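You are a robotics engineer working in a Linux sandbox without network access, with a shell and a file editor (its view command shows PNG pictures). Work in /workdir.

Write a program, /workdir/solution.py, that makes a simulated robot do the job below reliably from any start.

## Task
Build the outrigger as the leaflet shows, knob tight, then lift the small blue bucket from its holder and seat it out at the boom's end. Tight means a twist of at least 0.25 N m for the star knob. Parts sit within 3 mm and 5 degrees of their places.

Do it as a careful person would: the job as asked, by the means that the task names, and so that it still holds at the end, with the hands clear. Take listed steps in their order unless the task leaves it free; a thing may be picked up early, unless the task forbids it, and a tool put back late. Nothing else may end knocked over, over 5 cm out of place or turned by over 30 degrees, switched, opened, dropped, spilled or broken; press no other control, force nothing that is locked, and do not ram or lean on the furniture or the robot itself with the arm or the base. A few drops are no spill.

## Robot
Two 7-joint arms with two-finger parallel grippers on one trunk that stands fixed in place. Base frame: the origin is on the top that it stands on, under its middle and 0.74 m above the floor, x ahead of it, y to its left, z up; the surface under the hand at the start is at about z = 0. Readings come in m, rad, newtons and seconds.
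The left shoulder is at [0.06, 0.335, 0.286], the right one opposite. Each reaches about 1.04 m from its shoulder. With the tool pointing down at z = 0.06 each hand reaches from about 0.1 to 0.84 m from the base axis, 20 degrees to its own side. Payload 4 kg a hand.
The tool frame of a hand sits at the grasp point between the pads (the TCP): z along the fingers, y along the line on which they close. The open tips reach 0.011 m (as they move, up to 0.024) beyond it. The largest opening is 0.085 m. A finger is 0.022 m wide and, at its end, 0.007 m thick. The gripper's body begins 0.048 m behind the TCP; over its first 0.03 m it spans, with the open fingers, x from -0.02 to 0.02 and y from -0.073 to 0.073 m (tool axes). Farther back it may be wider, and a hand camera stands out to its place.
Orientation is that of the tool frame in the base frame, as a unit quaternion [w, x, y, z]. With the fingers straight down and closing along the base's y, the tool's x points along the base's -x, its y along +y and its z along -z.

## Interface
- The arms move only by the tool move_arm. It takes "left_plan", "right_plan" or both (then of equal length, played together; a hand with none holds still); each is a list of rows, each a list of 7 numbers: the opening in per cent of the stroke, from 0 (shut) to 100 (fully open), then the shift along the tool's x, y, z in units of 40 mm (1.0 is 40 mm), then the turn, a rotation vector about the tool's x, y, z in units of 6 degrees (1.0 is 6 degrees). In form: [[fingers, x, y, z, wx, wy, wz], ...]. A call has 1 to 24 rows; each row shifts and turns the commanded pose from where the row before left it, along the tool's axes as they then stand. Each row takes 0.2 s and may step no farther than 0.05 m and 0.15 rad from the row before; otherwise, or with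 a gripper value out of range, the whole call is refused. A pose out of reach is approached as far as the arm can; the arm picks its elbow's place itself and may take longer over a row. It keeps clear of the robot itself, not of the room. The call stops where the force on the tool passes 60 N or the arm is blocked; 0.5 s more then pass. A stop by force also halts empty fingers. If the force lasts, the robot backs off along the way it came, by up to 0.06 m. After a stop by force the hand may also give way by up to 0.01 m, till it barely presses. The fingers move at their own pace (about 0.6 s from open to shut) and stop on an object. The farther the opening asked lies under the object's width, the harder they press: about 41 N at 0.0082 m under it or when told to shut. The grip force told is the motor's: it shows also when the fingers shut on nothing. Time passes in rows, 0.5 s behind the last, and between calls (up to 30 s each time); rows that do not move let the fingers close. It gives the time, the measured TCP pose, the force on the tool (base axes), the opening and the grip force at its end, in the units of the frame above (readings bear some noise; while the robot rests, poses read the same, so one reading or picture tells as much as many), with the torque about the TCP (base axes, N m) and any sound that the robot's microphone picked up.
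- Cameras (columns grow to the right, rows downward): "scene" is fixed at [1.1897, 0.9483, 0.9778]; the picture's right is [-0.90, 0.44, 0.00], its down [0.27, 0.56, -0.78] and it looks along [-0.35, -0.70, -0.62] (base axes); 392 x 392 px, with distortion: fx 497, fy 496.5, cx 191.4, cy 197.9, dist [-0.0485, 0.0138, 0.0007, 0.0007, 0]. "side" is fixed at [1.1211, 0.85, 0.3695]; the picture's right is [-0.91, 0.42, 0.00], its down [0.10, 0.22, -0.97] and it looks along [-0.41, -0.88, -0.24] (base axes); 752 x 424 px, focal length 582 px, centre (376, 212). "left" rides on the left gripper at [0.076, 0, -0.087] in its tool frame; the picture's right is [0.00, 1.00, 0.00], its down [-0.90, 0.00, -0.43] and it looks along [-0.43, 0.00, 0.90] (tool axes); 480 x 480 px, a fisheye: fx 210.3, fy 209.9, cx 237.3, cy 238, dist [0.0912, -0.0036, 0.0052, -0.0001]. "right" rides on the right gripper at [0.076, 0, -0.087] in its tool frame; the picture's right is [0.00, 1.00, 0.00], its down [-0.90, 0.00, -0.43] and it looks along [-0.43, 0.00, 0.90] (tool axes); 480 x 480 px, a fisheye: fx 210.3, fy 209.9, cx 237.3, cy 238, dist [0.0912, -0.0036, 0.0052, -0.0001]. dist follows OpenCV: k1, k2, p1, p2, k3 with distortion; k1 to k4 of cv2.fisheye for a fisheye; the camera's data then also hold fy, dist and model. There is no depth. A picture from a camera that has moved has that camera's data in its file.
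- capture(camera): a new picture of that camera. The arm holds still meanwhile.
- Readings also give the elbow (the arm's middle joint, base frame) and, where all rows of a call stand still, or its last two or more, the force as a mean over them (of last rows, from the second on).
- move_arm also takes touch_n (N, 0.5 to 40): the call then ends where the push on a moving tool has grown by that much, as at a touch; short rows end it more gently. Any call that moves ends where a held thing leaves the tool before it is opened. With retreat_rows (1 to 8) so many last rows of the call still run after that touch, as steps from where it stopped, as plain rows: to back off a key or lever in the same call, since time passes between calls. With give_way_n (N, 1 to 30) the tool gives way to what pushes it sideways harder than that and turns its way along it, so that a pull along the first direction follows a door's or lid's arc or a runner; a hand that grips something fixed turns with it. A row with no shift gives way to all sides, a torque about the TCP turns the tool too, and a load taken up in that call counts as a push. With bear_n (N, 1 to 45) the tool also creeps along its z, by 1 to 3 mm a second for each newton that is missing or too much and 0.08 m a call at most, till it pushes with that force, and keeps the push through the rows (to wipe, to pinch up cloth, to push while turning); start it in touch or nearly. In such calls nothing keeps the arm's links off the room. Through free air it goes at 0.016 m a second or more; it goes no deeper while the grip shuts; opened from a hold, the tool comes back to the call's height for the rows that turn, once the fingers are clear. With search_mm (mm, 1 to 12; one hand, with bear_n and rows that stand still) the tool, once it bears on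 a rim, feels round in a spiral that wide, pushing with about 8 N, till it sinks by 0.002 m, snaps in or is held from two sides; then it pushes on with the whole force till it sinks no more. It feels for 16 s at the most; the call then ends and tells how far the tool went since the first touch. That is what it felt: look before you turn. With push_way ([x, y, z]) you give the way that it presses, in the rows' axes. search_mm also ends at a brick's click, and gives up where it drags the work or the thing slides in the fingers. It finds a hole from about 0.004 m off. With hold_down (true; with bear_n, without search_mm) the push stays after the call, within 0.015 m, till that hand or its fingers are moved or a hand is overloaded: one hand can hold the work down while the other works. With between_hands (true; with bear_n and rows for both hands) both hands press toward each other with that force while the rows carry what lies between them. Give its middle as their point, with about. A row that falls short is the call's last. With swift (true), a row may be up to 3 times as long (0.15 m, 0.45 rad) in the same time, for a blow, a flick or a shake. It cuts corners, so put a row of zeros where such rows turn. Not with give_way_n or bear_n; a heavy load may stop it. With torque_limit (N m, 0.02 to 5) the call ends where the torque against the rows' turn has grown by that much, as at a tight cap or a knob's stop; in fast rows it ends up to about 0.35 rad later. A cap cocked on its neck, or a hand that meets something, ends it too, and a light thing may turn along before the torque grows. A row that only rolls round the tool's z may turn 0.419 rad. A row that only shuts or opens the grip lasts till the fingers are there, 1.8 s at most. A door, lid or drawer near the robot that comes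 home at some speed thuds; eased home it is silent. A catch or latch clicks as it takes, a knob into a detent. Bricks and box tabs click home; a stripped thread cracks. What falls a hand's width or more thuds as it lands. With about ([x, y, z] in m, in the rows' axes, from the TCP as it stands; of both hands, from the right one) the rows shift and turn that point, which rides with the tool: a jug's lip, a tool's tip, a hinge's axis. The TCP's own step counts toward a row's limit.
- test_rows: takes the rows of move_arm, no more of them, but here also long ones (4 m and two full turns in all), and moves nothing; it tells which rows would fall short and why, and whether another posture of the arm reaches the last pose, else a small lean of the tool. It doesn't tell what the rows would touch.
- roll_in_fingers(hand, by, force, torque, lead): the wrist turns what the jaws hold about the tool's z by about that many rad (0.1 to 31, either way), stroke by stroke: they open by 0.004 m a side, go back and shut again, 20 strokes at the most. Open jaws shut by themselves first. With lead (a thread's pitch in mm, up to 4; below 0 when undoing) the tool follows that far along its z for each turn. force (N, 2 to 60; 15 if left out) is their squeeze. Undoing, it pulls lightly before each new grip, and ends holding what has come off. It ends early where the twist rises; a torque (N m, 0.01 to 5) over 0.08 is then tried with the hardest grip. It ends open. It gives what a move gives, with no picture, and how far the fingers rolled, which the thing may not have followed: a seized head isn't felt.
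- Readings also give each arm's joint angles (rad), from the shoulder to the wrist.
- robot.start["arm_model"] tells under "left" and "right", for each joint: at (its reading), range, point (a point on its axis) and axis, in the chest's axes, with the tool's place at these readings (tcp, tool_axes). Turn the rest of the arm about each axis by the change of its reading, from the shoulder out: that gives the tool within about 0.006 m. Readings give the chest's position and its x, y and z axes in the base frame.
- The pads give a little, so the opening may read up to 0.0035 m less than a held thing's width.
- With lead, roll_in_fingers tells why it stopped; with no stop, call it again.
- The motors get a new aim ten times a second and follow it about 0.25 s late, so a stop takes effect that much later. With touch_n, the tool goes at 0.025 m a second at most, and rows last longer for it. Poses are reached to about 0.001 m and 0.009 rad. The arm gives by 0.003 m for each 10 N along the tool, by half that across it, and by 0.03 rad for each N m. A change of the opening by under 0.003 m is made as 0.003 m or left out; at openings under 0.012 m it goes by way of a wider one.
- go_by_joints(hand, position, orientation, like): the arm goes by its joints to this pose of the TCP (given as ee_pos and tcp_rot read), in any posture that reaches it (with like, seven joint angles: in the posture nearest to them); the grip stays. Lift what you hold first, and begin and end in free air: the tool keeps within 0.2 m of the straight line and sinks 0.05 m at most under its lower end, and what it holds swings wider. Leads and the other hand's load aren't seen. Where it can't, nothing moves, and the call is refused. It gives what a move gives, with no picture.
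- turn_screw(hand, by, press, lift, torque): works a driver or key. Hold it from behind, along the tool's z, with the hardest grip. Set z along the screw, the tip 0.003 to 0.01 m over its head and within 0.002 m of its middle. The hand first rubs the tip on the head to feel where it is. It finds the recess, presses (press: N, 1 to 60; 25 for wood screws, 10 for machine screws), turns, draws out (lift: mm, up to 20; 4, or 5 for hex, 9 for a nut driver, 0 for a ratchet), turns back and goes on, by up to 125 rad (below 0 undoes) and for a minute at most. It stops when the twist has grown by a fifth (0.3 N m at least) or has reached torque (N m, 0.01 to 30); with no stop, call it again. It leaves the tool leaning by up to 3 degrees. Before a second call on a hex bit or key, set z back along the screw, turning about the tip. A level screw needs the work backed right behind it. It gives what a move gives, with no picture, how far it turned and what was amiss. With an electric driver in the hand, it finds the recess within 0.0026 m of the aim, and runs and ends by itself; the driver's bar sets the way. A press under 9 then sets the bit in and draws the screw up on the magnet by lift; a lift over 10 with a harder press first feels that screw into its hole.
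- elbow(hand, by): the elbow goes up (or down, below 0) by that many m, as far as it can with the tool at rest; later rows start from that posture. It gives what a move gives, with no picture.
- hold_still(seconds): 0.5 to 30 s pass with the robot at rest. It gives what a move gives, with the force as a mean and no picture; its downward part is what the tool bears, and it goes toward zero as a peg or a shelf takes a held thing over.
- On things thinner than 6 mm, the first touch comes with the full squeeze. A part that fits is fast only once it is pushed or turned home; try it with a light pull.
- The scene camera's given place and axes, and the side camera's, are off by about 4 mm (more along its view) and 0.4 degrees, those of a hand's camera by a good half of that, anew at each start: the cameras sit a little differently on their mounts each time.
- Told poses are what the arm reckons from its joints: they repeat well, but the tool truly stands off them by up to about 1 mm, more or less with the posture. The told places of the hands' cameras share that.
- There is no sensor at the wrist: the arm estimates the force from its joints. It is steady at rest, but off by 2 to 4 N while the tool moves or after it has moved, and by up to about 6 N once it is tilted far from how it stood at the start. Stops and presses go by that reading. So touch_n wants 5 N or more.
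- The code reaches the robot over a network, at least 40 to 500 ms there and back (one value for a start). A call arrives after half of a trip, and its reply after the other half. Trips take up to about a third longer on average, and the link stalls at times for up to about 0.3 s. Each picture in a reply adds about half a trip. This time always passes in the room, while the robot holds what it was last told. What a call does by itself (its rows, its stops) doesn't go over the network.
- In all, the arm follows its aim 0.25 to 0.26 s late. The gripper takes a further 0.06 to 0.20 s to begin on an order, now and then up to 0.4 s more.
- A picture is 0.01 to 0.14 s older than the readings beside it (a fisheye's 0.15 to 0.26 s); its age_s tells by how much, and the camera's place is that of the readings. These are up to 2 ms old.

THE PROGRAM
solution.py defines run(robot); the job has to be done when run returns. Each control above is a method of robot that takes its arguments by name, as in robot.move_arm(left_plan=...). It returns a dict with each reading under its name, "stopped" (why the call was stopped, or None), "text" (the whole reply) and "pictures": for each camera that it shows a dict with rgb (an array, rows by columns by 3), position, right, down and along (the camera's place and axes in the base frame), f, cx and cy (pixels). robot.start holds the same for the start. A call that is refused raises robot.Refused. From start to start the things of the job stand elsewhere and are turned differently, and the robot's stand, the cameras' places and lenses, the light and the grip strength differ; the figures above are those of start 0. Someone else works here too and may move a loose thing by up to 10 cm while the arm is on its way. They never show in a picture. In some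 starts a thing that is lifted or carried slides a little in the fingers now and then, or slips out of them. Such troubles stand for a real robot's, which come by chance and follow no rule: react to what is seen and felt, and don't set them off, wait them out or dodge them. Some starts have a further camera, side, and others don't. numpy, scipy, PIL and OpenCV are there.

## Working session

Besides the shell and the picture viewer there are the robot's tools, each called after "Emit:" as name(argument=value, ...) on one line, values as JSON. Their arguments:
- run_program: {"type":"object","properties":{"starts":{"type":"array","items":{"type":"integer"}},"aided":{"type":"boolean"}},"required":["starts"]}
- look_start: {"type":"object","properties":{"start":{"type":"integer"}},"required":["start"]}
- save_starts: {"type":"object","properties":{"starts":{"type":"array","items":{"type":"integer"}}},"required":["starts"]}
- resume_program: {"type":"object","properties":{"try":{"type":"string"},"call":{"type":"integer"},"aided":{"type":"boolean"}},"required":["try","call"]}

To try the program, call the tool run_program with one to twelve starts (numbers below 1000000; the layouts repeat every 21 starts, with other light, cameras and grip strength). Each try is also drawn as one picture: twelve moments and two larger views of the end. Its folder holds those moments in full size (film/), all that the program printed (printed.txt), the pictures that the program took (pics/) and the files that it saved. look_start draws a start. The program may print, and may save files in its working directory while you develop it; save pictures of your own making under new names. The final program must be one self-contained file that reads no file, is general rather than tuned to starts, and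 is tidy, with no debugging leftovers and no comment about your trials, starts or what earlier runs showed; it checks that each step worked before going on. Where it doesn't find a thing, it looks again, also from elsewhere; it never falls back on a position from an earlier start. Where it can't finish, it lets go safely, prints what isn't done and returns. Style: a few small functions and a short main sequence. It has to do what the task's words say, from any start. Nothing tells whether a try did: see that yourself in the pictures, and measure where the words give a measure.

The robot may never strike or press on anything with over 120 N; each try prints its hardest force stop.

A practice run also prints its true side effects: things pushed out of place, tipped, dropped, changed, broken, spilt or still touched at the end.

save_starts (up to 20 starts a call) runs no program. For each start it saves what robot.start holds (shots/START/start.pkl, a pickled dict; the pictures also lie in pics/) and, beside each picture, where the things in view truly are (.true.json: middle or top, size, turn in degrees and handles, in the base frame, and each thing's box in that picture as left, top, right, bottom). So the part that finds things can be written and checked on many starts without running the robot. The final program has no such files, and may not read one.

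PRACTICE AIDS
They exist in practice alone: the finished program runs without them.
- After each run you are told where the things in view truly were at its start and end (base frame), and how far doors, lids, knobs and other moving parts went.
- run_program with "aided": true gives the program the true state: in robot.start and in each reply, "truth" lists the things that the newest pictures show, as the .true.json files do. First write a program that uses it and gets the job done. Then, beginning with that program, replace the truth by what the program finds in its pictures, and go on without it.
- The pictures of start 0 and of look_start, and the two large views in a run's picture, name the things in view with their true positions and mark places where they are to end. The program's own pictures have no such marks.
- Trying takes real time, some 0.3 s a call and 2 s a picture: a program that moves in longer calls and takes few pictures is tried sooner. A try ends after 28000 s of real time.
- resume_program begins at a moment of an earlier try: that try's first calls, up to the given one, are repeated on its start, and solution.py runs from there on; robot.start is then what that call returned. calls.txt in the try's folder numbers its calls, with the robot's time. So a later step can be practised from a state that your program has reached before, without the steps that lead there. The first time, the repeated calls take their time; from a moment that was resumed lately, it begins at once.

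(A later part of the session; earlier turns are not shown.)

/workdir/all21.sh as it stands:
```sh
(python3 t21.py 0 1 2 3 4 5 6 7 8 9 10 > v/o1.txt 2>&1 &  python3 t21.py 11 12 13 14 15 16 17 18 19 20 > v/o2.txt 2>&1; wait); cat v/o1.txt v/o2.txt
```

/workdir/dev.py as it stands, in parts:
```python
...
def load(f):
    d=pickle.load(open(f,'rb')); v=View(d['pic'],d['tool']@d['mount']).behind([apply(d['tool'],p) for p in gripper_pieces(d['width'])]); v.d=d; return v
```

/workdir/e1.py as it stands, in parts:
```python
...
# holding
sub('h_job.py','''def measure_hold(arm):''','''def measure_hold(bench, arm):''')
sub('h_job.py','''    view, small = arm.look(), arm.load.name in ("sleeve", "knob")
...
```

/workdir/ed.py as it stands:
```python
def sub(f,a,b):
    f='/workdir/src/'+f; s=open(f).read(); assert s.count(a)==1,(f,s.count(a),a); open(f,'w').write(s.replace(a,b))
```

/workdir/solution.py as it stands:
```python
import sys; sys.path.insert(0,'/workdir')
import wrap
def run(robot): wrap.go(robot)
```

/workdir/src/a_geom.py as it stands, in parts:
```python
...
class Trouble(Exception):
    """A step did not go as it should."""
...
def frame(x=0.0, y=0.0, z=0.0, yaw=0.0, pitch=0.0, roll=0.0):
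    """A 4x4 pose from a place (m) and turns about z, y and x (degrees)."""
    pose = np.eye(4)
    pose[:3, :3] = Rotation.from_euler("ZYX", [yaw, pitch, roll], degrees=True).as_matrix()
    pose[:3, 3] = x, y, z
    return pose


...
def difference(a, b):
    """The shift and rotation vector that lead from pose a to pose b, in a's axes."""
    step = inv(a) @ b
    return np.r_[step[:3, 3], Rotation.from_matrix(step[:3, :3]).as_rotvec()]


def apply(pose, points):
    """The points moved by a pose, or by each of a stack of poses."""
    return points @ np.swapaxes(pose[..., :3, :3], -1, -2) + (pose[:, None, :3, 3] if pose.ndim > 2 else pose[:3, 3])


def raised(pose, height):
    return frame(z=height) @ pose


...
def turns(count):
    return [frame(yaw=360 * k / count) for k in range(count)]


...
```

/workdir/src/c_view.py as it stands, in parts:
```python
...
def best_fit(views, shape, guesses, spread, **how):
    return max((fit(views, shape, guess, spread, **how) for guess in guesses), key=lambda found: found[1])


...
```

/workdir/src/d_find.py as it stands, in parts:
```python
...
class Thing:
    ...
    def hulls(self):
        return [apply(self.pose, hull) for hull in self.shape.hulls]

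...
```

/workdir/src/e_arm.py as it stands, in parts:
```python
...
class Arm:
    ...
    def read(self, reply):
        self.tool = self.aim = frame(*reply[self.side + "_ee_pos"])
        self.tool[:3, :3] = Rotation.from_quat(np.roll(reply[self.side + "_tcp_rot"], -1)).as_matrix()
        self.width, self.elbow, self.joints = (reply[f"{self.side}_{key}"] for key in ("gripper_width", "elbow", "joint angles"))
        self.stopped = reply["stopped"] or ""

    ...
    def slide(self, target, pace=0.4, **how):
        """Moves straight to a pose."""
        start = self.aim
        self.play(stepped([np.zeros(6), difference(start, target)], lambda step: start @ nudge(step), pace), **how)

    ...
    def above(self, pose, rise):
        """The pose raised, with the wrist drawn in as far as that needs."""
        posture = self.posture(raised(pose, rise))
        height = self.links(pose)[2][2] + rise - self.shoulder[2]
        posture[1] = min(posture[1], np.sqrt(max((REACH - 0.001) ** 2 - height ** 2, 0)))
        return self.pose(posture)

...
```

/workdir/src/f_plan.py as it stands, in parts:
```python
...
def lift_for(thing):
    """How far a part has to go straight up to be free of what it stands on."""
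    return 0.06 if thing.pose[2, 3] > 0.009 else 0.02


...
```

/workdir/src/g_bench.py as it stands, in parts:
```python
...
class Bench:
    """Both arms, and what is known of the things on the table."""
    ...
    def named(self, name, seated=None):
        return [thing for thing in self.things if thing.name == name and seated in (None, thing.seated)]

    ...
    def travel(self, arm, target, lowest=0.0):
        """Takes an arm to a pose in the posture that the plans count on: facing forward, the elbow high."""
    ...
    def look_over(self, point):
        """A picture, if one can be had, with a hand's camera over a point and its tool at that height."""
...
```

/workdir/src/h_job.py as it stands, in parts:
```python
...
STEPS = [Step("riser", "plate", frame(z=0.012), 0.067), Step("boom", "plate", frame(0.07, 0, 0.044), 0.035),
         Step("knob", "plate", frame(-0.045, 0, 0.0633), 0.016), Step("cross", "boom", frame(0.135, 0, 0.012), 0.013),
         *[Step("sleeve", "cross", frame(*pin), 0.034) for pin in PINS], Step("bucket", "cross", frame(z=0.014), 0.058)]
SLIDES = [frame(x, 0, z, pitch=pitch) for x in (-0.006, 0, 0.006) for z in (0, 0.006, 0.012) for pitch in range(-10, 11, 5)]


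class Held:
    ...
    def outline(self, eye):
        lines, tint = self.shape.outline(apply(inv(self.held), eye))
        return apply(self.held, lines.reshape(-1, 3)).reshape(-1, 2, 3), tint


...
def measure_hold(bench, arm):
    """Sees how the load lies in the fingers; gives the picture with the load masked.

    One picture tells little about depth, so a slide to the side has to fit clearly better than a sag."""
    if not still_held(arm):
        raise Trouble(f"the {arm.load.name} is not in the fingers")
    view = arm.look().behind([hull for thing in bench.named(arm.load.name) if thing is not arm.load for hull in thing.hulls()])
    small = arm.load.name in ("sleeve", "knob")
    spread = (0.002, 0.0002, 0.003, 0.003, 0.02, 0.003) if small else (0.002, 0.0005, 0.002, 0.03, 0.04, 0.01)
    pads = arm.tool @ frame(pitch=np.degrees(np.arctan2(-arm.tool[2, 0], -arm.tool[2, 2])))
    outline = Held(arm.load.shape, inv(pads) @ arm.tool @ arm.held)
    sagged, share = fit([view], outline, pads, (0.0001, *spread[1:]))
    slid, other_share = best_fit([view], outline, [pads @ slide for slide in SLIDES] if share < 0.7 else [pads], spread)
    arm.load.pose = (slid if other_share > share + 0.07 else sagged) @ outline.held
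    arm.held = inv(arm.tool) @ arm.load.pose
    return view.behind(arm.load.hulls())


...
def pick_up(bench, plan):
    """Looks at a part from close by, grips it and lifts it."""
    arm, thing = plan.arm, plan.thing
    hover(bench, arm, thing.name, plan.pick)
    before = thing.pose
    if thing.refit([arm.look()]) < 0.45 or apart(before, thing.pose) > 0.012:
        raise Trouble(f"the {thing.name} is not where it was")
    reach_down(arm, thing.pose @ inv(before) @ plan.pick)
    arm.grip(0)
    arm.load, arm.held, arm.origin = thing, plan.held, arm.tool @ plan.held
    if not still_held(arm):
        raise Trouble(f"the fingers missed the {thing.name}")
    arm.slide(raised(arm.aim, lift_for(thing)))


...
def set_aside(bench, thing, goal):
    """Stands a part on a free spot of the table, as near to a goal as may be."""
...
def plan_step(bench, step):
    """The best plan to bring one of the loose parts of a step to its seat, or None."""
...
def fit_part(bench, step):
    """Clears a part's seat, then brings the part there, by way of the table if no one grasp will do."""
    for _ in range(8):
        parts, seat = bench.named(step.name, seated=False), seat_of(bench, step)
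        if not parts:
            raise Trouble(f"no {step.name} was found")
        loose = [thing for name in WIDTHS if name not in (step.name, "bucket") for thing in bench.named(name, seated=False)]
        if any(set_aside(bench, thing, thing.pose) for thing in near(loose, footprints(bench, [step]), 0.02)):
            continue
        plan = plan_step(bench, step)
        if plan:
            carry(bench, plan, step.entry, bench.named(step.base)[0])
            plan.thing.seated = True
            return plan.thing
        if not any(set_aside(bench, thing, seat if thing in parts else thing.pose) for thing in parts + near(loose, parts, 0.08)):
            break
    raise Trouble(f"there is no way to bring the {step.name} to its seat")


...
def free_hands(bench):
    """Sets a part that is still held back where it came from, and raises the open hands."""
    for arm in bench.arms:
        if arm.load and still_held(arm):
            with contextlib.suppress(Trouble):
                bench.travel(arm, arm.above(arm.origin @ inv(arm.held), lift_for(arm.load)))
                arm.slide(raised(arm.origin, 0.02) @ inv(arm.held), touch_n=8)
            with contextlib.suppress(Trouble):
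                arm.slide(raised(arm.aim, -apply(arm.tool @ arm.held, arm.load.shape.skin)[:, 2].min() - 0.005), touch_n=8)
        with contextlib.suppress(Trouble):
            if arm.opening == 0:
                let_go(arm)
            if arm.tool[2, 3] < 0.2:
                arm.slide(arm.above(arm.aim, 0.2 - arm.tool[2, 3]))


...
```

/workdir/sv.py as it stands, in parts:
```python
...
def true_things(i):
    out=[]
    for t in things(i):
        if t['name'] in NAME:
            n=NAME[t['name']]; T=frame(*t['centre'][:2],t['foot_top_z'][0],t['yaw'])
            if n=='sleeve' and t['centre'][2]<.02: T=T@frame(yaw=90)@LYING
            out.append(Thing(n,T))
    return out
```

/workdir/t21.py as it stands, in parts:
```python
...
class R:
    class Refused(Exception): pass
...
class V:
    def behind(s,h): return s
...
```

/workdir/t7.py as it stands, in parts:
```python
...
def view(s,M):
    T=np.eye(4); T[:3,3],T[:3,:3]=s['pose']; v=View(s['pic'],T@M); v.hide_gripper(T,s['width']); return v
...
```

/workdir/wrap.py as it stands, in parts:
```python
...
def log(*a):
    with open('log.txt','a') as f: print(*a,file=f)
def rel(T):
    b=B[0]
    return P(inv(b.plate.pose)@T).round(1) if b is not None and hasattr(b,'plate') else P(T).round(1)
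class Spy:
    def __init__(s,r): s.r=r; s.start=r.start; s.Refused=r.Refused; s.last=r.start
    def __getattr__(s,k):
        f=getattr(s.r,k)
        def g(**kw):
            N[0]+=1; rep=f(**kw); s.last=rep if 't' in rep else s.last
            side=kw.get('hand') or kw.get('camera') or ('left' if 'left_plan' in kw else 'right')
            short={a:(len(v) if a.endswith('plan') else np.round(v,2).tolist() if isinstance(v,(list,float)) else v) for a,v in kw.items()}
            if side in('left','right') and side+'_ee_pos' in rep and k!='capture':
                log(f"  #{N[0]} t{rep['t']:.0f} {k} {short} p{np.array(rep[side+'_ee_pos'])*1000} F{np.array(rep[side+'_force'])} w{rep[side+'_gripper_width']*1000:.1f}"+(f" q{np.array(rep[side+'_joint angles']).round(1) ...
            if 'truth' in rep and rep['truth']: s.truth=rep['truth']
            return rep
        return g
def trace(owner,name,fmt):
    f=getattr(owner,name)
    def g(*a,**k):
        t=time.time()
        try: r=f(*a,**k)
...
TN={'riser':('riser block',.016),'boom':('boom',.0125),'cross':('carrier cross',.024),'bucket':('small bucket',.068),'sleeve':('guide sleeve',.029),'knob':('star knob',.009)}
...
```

```bash
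cd /workdir && cat > e2.py <<'EOF'
from ed import sub
sub('h_job.py','''SLIDES = [frame(x, 0, z, pitch=pitch) for x in (-0.006, 0, 0.006) for z in (0, 0.006, 0.012) for pitch in range(-10, 11, 5)]
''','''# How a part may have slid in the fingers, the least first, each with the share of its outline that is good enough.
SLIDES = [([frame()], 0.7)] + [([frame(x, 0, z, pitch=pitch) for x in (-0.006, 0, 0.006) for z in (0, 0.006, 0.012)
                                 for pitch in range(-most, most + 1, 5)], 0.5) for most in (10, 35)]
''')
sub('h_job.py','''    slid, other_share = best_fit([view], outline, [pads @ slide for slide in SLIDES] if share < 0.7 else [pads], spread)
    arm.load.pose = (slid if other_share > share + 0.07 else sagged) @ outline.held
    arm.held = inv(arm.tool) @ arm.load.pose
    return view.behind(arm.load.hulls())
''','''    for slides, enough in SLIDES:
        slid, other_share = best_fit([view], outline, [pads @ slide for slide in slides], spread)
        if max(share, other_share) > enough:
            arm.load.pose = (slid if other_share > share + 0.07 else sagged) @ outline.held
            arm.held = inv(arm.tool) @ arm.load.pose
            return view.behind(arm.load.hulls())
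    raise Trouble(f"the {arm.load.name} lies askew in the fingers")
''')
sub('h_job.py','arm.load, arm.held, arm.origin = thing, plan.held, arm.tool @ plan.held','arm.load, arm.held, arm.origin = thing, plan.held, arm.tool')
sub('h_job.py','''                bench.travel(arm, arm.above(arm.origin @ inv(arm.held), lift_for(arm.load)))
                arm.slide(raised(arm.origin, 0.02) @ inv(arm.held), touch_n=8)
''','''                bench.travel(arm, arm.above(arm.origin, 0.06))
                arm.slide(raised(arm.origin, 0.02), touch_n=8)
''')
sub('h_job.py','''    """Clears a part's seat, then brings the part there, by way of the table if no one grasp will do."""
    for _ in range(8):
''','''    """Clears a part's seat, then brings the part there, by way of the table if no one grasp will do well."""
    regrasp = step.name != "bucket"
    for _ in range(8):
''')
sub('h_job.py','''        plan = plan_step(bench, step)
        if plan:
''','''        plan = plan_step(bench, step)
        if plan and plan.cost > 3.5 and regrasp and set_aside(bench, plan.thing, seat):
            regrasp = False
        elif plan:
''')
sub('h_job.py','''        if not any(set_aside(bench, thing, seat if thing in parts''','''        elif not any(set_aside(bench, thing, seat if thing in parts''')
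EOF
python3 e2.py && bash all21.sh | cut -c1-260
cat > chaos.py <<'EOF'
# dev harness: opens the fingers somewhere on the way, to see how dropped parts come to rest
import wrap, dev, os, pickle, numpy as np
from dev import *
from wrap import log
PARTS=['riser','boom','knob','cross','sleeve','bucket']
def go(robot,collect=True,most=4,stop=True):
    S=int(os.getcwd().split('start')[-1]); target=PARTS[S//21%6]; rng=np.random.default_rng(S); n=[0]; armed=[False]
    _carry=dev.carry
    def carry(bench,plan,entry,base=None):
        armed[0]=bool(base) and plan.thing.name==target and n[0]<most
        try: return _carry(bench,plan,entry,base)
        finally: armed[0]=False
    dev.carry=carry
    _play=Arm.play
    def play(arm,poses,**how):
        if armed[0] and arm.load and len(poses)>6 and not how:
            armed[0]=False; n[0]+=1; k=int(len(poses)*rng.uniform(.45,1))
            seq=poses[:k+4]; seq=seq+[seq[-1]]*3; ops=[0]*k+[arm.wide]*(len(seq)-k)
            for a in range(0,len(seq),24) if len(seq)<=24 else (0,len(seq)-12):
                b=len(seq) if a or len(seq)<=24 else len(seq)-12
                for c in range(a,b,24):
                    part=seq[c:min(c+24,b)]
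                    rows=[[o,*(difference(p,q)/ROW).tolist()] for o,p,q in zip(ops[c:],[arm.aim,*part],part)]
                    arm.read(arm.robot.move_arm(**{arm.side+'_plan':rows}))
            log(f'DROP {n[0]} {target} at row {k}/{len(poses)} from {wrap.rel(poses[min(k,len(poses)-1)]@arm.held)}')
            pending[0]=True
            raise Trouble('dropped on purpose')
        return _play(arm,poses,**how)
    Arm.play=play
    pending=[False]
    _survey=Bench.survey
    def survey(b,*a,**k):
        _survey(b,*a,**k)
        if pending[0]:
            pending[0]=False; tn=wrap.TN[target][0]
            tr=[t for t in wrap.SPY[0].all.values() if t['name']==tn]
            log('TRUE',[(wrap.rel(frame(*t['centre']))[:3].tolist(),t.get('foot_top_z'),t.get('yaw')) for t in tr], 'FOUND',len(b.named(target)))
            if collect and len(b.named(target))<COUNTS[target] or collect and target!='sleeve' and abs(tr[0]['centre'][2]-wrap.TN[target][1])>.002:
                V=[]
                for t in tr[:1]:
                    for T in turns(3): V+=b.look_over(np.array([*t['centre'][:2],max(t['centre'][2],.05)+.19])+apply(T,np.array([.09,0,0])))
                pickle.dump((b.plate.pose,[(t.name,t.pose,t.seated) for t in b.things],[(v.picture,v.pose,v.clear>0) for v in b.views],[(v.picture,v.pose,v.clear>0) for v in V],target,list(wrap.SPY[0].all.values())),open(f'drop{n[0]}.pkl','wb'))
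                if len(b.named(target))<COUNTS[target]: raise robot.Refused('collected')
    Bench.survey=survey
    if stop: dev.STEPS_ALL=list(STEPS)
    if stop and PARTS.index(target)>2: dev.tighten=lambda b,k:None if False else _tighten(b,k)
    _do=dev.do_step
    def do_step(b,step):
        if stop and PARTS.index(step.name)>PARTS.index(target): raise robot.Refused('enough')
        return _do(b,step)
    dev.do_step=do_step
    wrap.go(robot)
_tighten=dev.tighten
EOF
python3 - <<'EOF'
s=open('/workdir/wrap.py').read()
s=s.replace("s.last=r.start\n","s.last=r.start; s.all={}\n",1)
s=s.replace("            if 'truth' in rep and rep['truth']: s.truth=rep['truth']\n","""            if 'truth' in rep and rep['truth']:
                s.truth=rep['truth']
                for name in {t['name'] for t in s.truth}:
                    ts=[t for t in s.truth if t['name']==name]
                    if name!='guide sleeve' or len(ts)==4:
                        for j,t in enumerate(ts): s.all[name,j]=t
""")
open('/workdir/wrap.py','w').write(s)
EOF
cat > stub_chaos.py <<'EOF'
import sys; sys.path.insert(0,'/workdir')
import chaos
def run(robot): chaos.go(robot)
EOF
cp stub_chaos.py solution.py; python3 -c "
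import json,glob; print(json.load(open(glob.glob('shots/0/pics/*scene.true.json')[0]))['things'][0])"
```

```text
0 rise:r c0.8 | boom:r c1.8 t15 | settle:r c0.4 t0 r0 | knob:r c0.3 t10 | cros:l c0.0 | slee:l c0.0 | slee:l c0.3 t10 | slee:l c1.1 t20 | slee:r c1.4 t30 | buck:r c0.4 (7s, 1399 rows)
1 slee>TABLE:r c0.1 | rise:r c0.1 | boom:l c0.2 | settle:l c0.0 t0 r0 | knob:r c0.7 t20 | cros:r c0.0 | slee:l c0.0 | slee:l c0.0 | slee:l c0.0 | slee:r c1.8 t30 | buck:r c0.3 (9s, 1870 rows)
2 rise:l c0.0 | slee>TABLE:l c0.0 | boom:l c0.2 | settle:l c0.0 t0 r0 | knob>TABLE:l c4.5 t50 | knob:r c0.0 | cros:r c0.0 | slee:r c0.0 | slee:l c0.0 | slee:l c0.0 | slee:l c0.7 t15 | buck:r c0.3 (9s, 1843 rows)
3 rise:r c0.1 | boom>TABLE:r c5.9 t12 r7 | boom:r c0.5 | settle:r c0.4 t0 r0 | knob:r c0.6 t10 | slee>TABLE:l c0.0 | cros:l c0.0 | slee:l c0.0 | slee:l c0.0 | slee:l c0.3 t10 | slee:r c0.3 t10 | buck:r c0.4 (9s, 1660 rows)
4 rise:r c0.1 | boom:r c1.0 t15 | settle:l c0.0 t0 r0 | knob:r c0.0 | cros:r c0.0 | slee:r c0.0 | slee:l c0.0 | slee:l c0.0 | slee:l c0.0 | buck:r c0.2 (8s, 1737 rows)
5 rise:l c0.1 | boom:r c0.7 | settle:l c0.1 t0 r0 | knob:r c0.5 t15 | cros:l c0.0 | slee:r c0.0 | slee:r c0.0 | slee:r c0.0 | slee:l c1.5 t30 | buck:l c1.3 t17 (7s, 1578 rows)
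6 rise:r c0.4 t10 | boom>TABLE:r c4.9 r9 | boom:r c0.5 | settle:r c0.4 t0 r0 | knob:r c0.7 t20 | slee>TABLE:l c0.0 | cros:l c0.0 | slee:l c0.0 | slee:r c0.0 | slee:l c0.3 t10 | slee>TABLE:r c7.3 t15 | slee:l c3.7 t20 | buck:r c0.4 (10s, 1954 rows)
7 rise:r c0.1 | slee>TABLE:l c0.0 | boom>TABLE:r c4.1 t16 r5 | boom:r c0.5 | settle:r c0.4 t0 r0 | knob:r c2.0 | slee>TABLE:r c0.0 | cros:l c0.0 | slee:l c0.0 | slee:r c0.0 | slee:r c0.3 t10 | slee:r c2.6 t10 | buck:r c0.4 (9s, 1864 rows)
8 slee>TABLE:r c0.2 | rise:r c0.1 | boom:r c0.4 | settle:r c0.2 t0 r0 | knob:r c0.0 | cros:r c0.0 | slee:r c0.0 | slee:r c0.0 | slee:r c0.4 t10 | slee:r c0.8 t20 | buck:r c0.4 (6s, 1520 rows)
9 slee>TABLE:r c0.0 | rise:l c0.0 | slee>TABLE:r c0.0 | boom:l c0.2 | settle:l c0.0 t0 r0 | knob:r c0.3 t10 | cros:r c0.0 | slee:l c0.0 | slee:l c0.0 | slee:r c0.0 | slee:l c0.0 | buck:r c0.2 (9s, 1985 rows)
10 rise:l c1.1 | boom:r c1.2 t15 | settle:l c0.6 t0 r0 | knob:l c1.2 t20 | slee>TABLE:r c0.7 | cros:r c0.2 | slee:r c0.0 | slee:r c0.0 | slee:r c0.1 | slee:l c0.3 t10 | buck:r c2.8 (9s, 1716 rows)
11 rise:l c0.0 | slee>TABLE:l c0.0 | boom:l c0.2 | settle:l c0.0 t0 r0 | knob:r c1.3 t20 | cros:r c0.0 | slee:r c0.0 | slee:l c0.0 | slee:r c0.0 | slee:r c0.3 t10 | buck:r c0.2 (9s, 1782 rows)
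12 rise:l c0.0 | cros>TABLE:r c0.0 | boom:r c0.5 | settle:l c0.0 t0 r0 | knob:r c0.3 t10 | cros:r c0.0 | slee:r c0.0 | slee:l c0.0 | slee:r c0.0 | slee:r c1.1 t20 | buck:r c0.2 (9s, 1858 rows)
13 rise:r c0.8 | boom>TABLE:r c6.0 t17 r9 | boom:r c0.5 | settle:r c0.4 t0 r0 | knob:r c0.0 | slee>TABLE:r c0.0 | cros:l c0.0 | slee:r c0.0 | slee:r c0.3 t10 | slee:l c0.0 | slee:r c0.6 t10 | buck:r c0.1 (9s, 1737 rows)
14 rise:l c0.0 | boom:l c1.5 t10 | settle:l c0.0 t0 r0 | knob:r c0.7 t20 | cros:r c0.0 | slee:l c0.0 | slee:l c0.0 | slee:r c0.3 | slee:r c0.3 t10 | buck:r c0.2 (8s, 1609 rows)
15 rise:l c0.2 | boom:r c0.8 | settle:l c0.8 t0 r0 | knob:l c0.0 | cros:r c0.9 t20 | slee:r c0.0 | slee:r c0.0 | slee:r c0.0 | slee:r c0.0 | buck:l c0.3 (8s, 1533 rows)
16 slee>TABLE:r c0.0 | rise:l c0.0 | cros>TABLE:r c0.0 | slee>TABLE:r c0.0 | boom:l c0.2 | settle:l c0.0 t0 r0 | knob:l c0.7 t20 | cros:r c0.0 | slee:r c0.0 | slee:l c0.0 | slee:l c0.0 | slee:l c0.0 | buck:r c0.3 (10s, 2118 rows)
17 rise:r c0.1 | cros>TABLE:l c0.0 | boom>TABLE:r c4.1 t17 r7 | boom:r c0.5 | settle:r c0.4 t0 r0 | knob:r c0.3 t10 | cros:l c0.0 | slee:r c0.3 t10 | slee:l c0.3 t10 | slee:l c0.0 | slee:l c1.3 t30 | buck:r c0.4 (7s, 1770 rows)
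18 slee>TABLE:r c0.1 | rise:r c0.2 | slee>TABLE:l c0.0 | boom>TABLE:r c6.4 t17 r9 | boom:r c0.5 | settle:r c0.4 t0 r0 | knob:r c0.3 t10 | cros:l c0.0 | slee:r c0.1 | slee:l c0.3 t10 | slee:l c0.0 | slee:r c0.7 t20 | buck:r c0.4 (8s, 1819 rows)
19 rise:l c0.0 | boom:l c0.2 | settle:l c0.0 t0 r0 | knob:r c0.3 t10 | cros:r c0.0 | slee:r c0.3 t10 | slee:l c0.5 t15 | slee:r c1.0 | slee:r c2.0 t30 | buck:r c0.3 (9s, 1639 rows)
20 rise:r c0.1 | boom>TABLE:r c7.1 t13 r9 | boom:r c0.7 | settle:r c0.4 t0 r0 | knob:r c0.3 t10 | slee>TABLE:l c0.0 | cros:l c0.0 | slee:l c0.3 t10 | slee:l c0.3 t10 | slee:l c0.0 | slee:l c0.6 | buck:r c0.4 (10s, 1676 rows)
{'name': 'riser block', 'centre': [0.528, -0.121, 0.016], 'size': [0.19, 0.036, 0.032], 'yaw': 89.0, 'tilt': 0, 'foot_top_z': [0.0, 0.032], 'box': [212, 169, 252, 212]}
```

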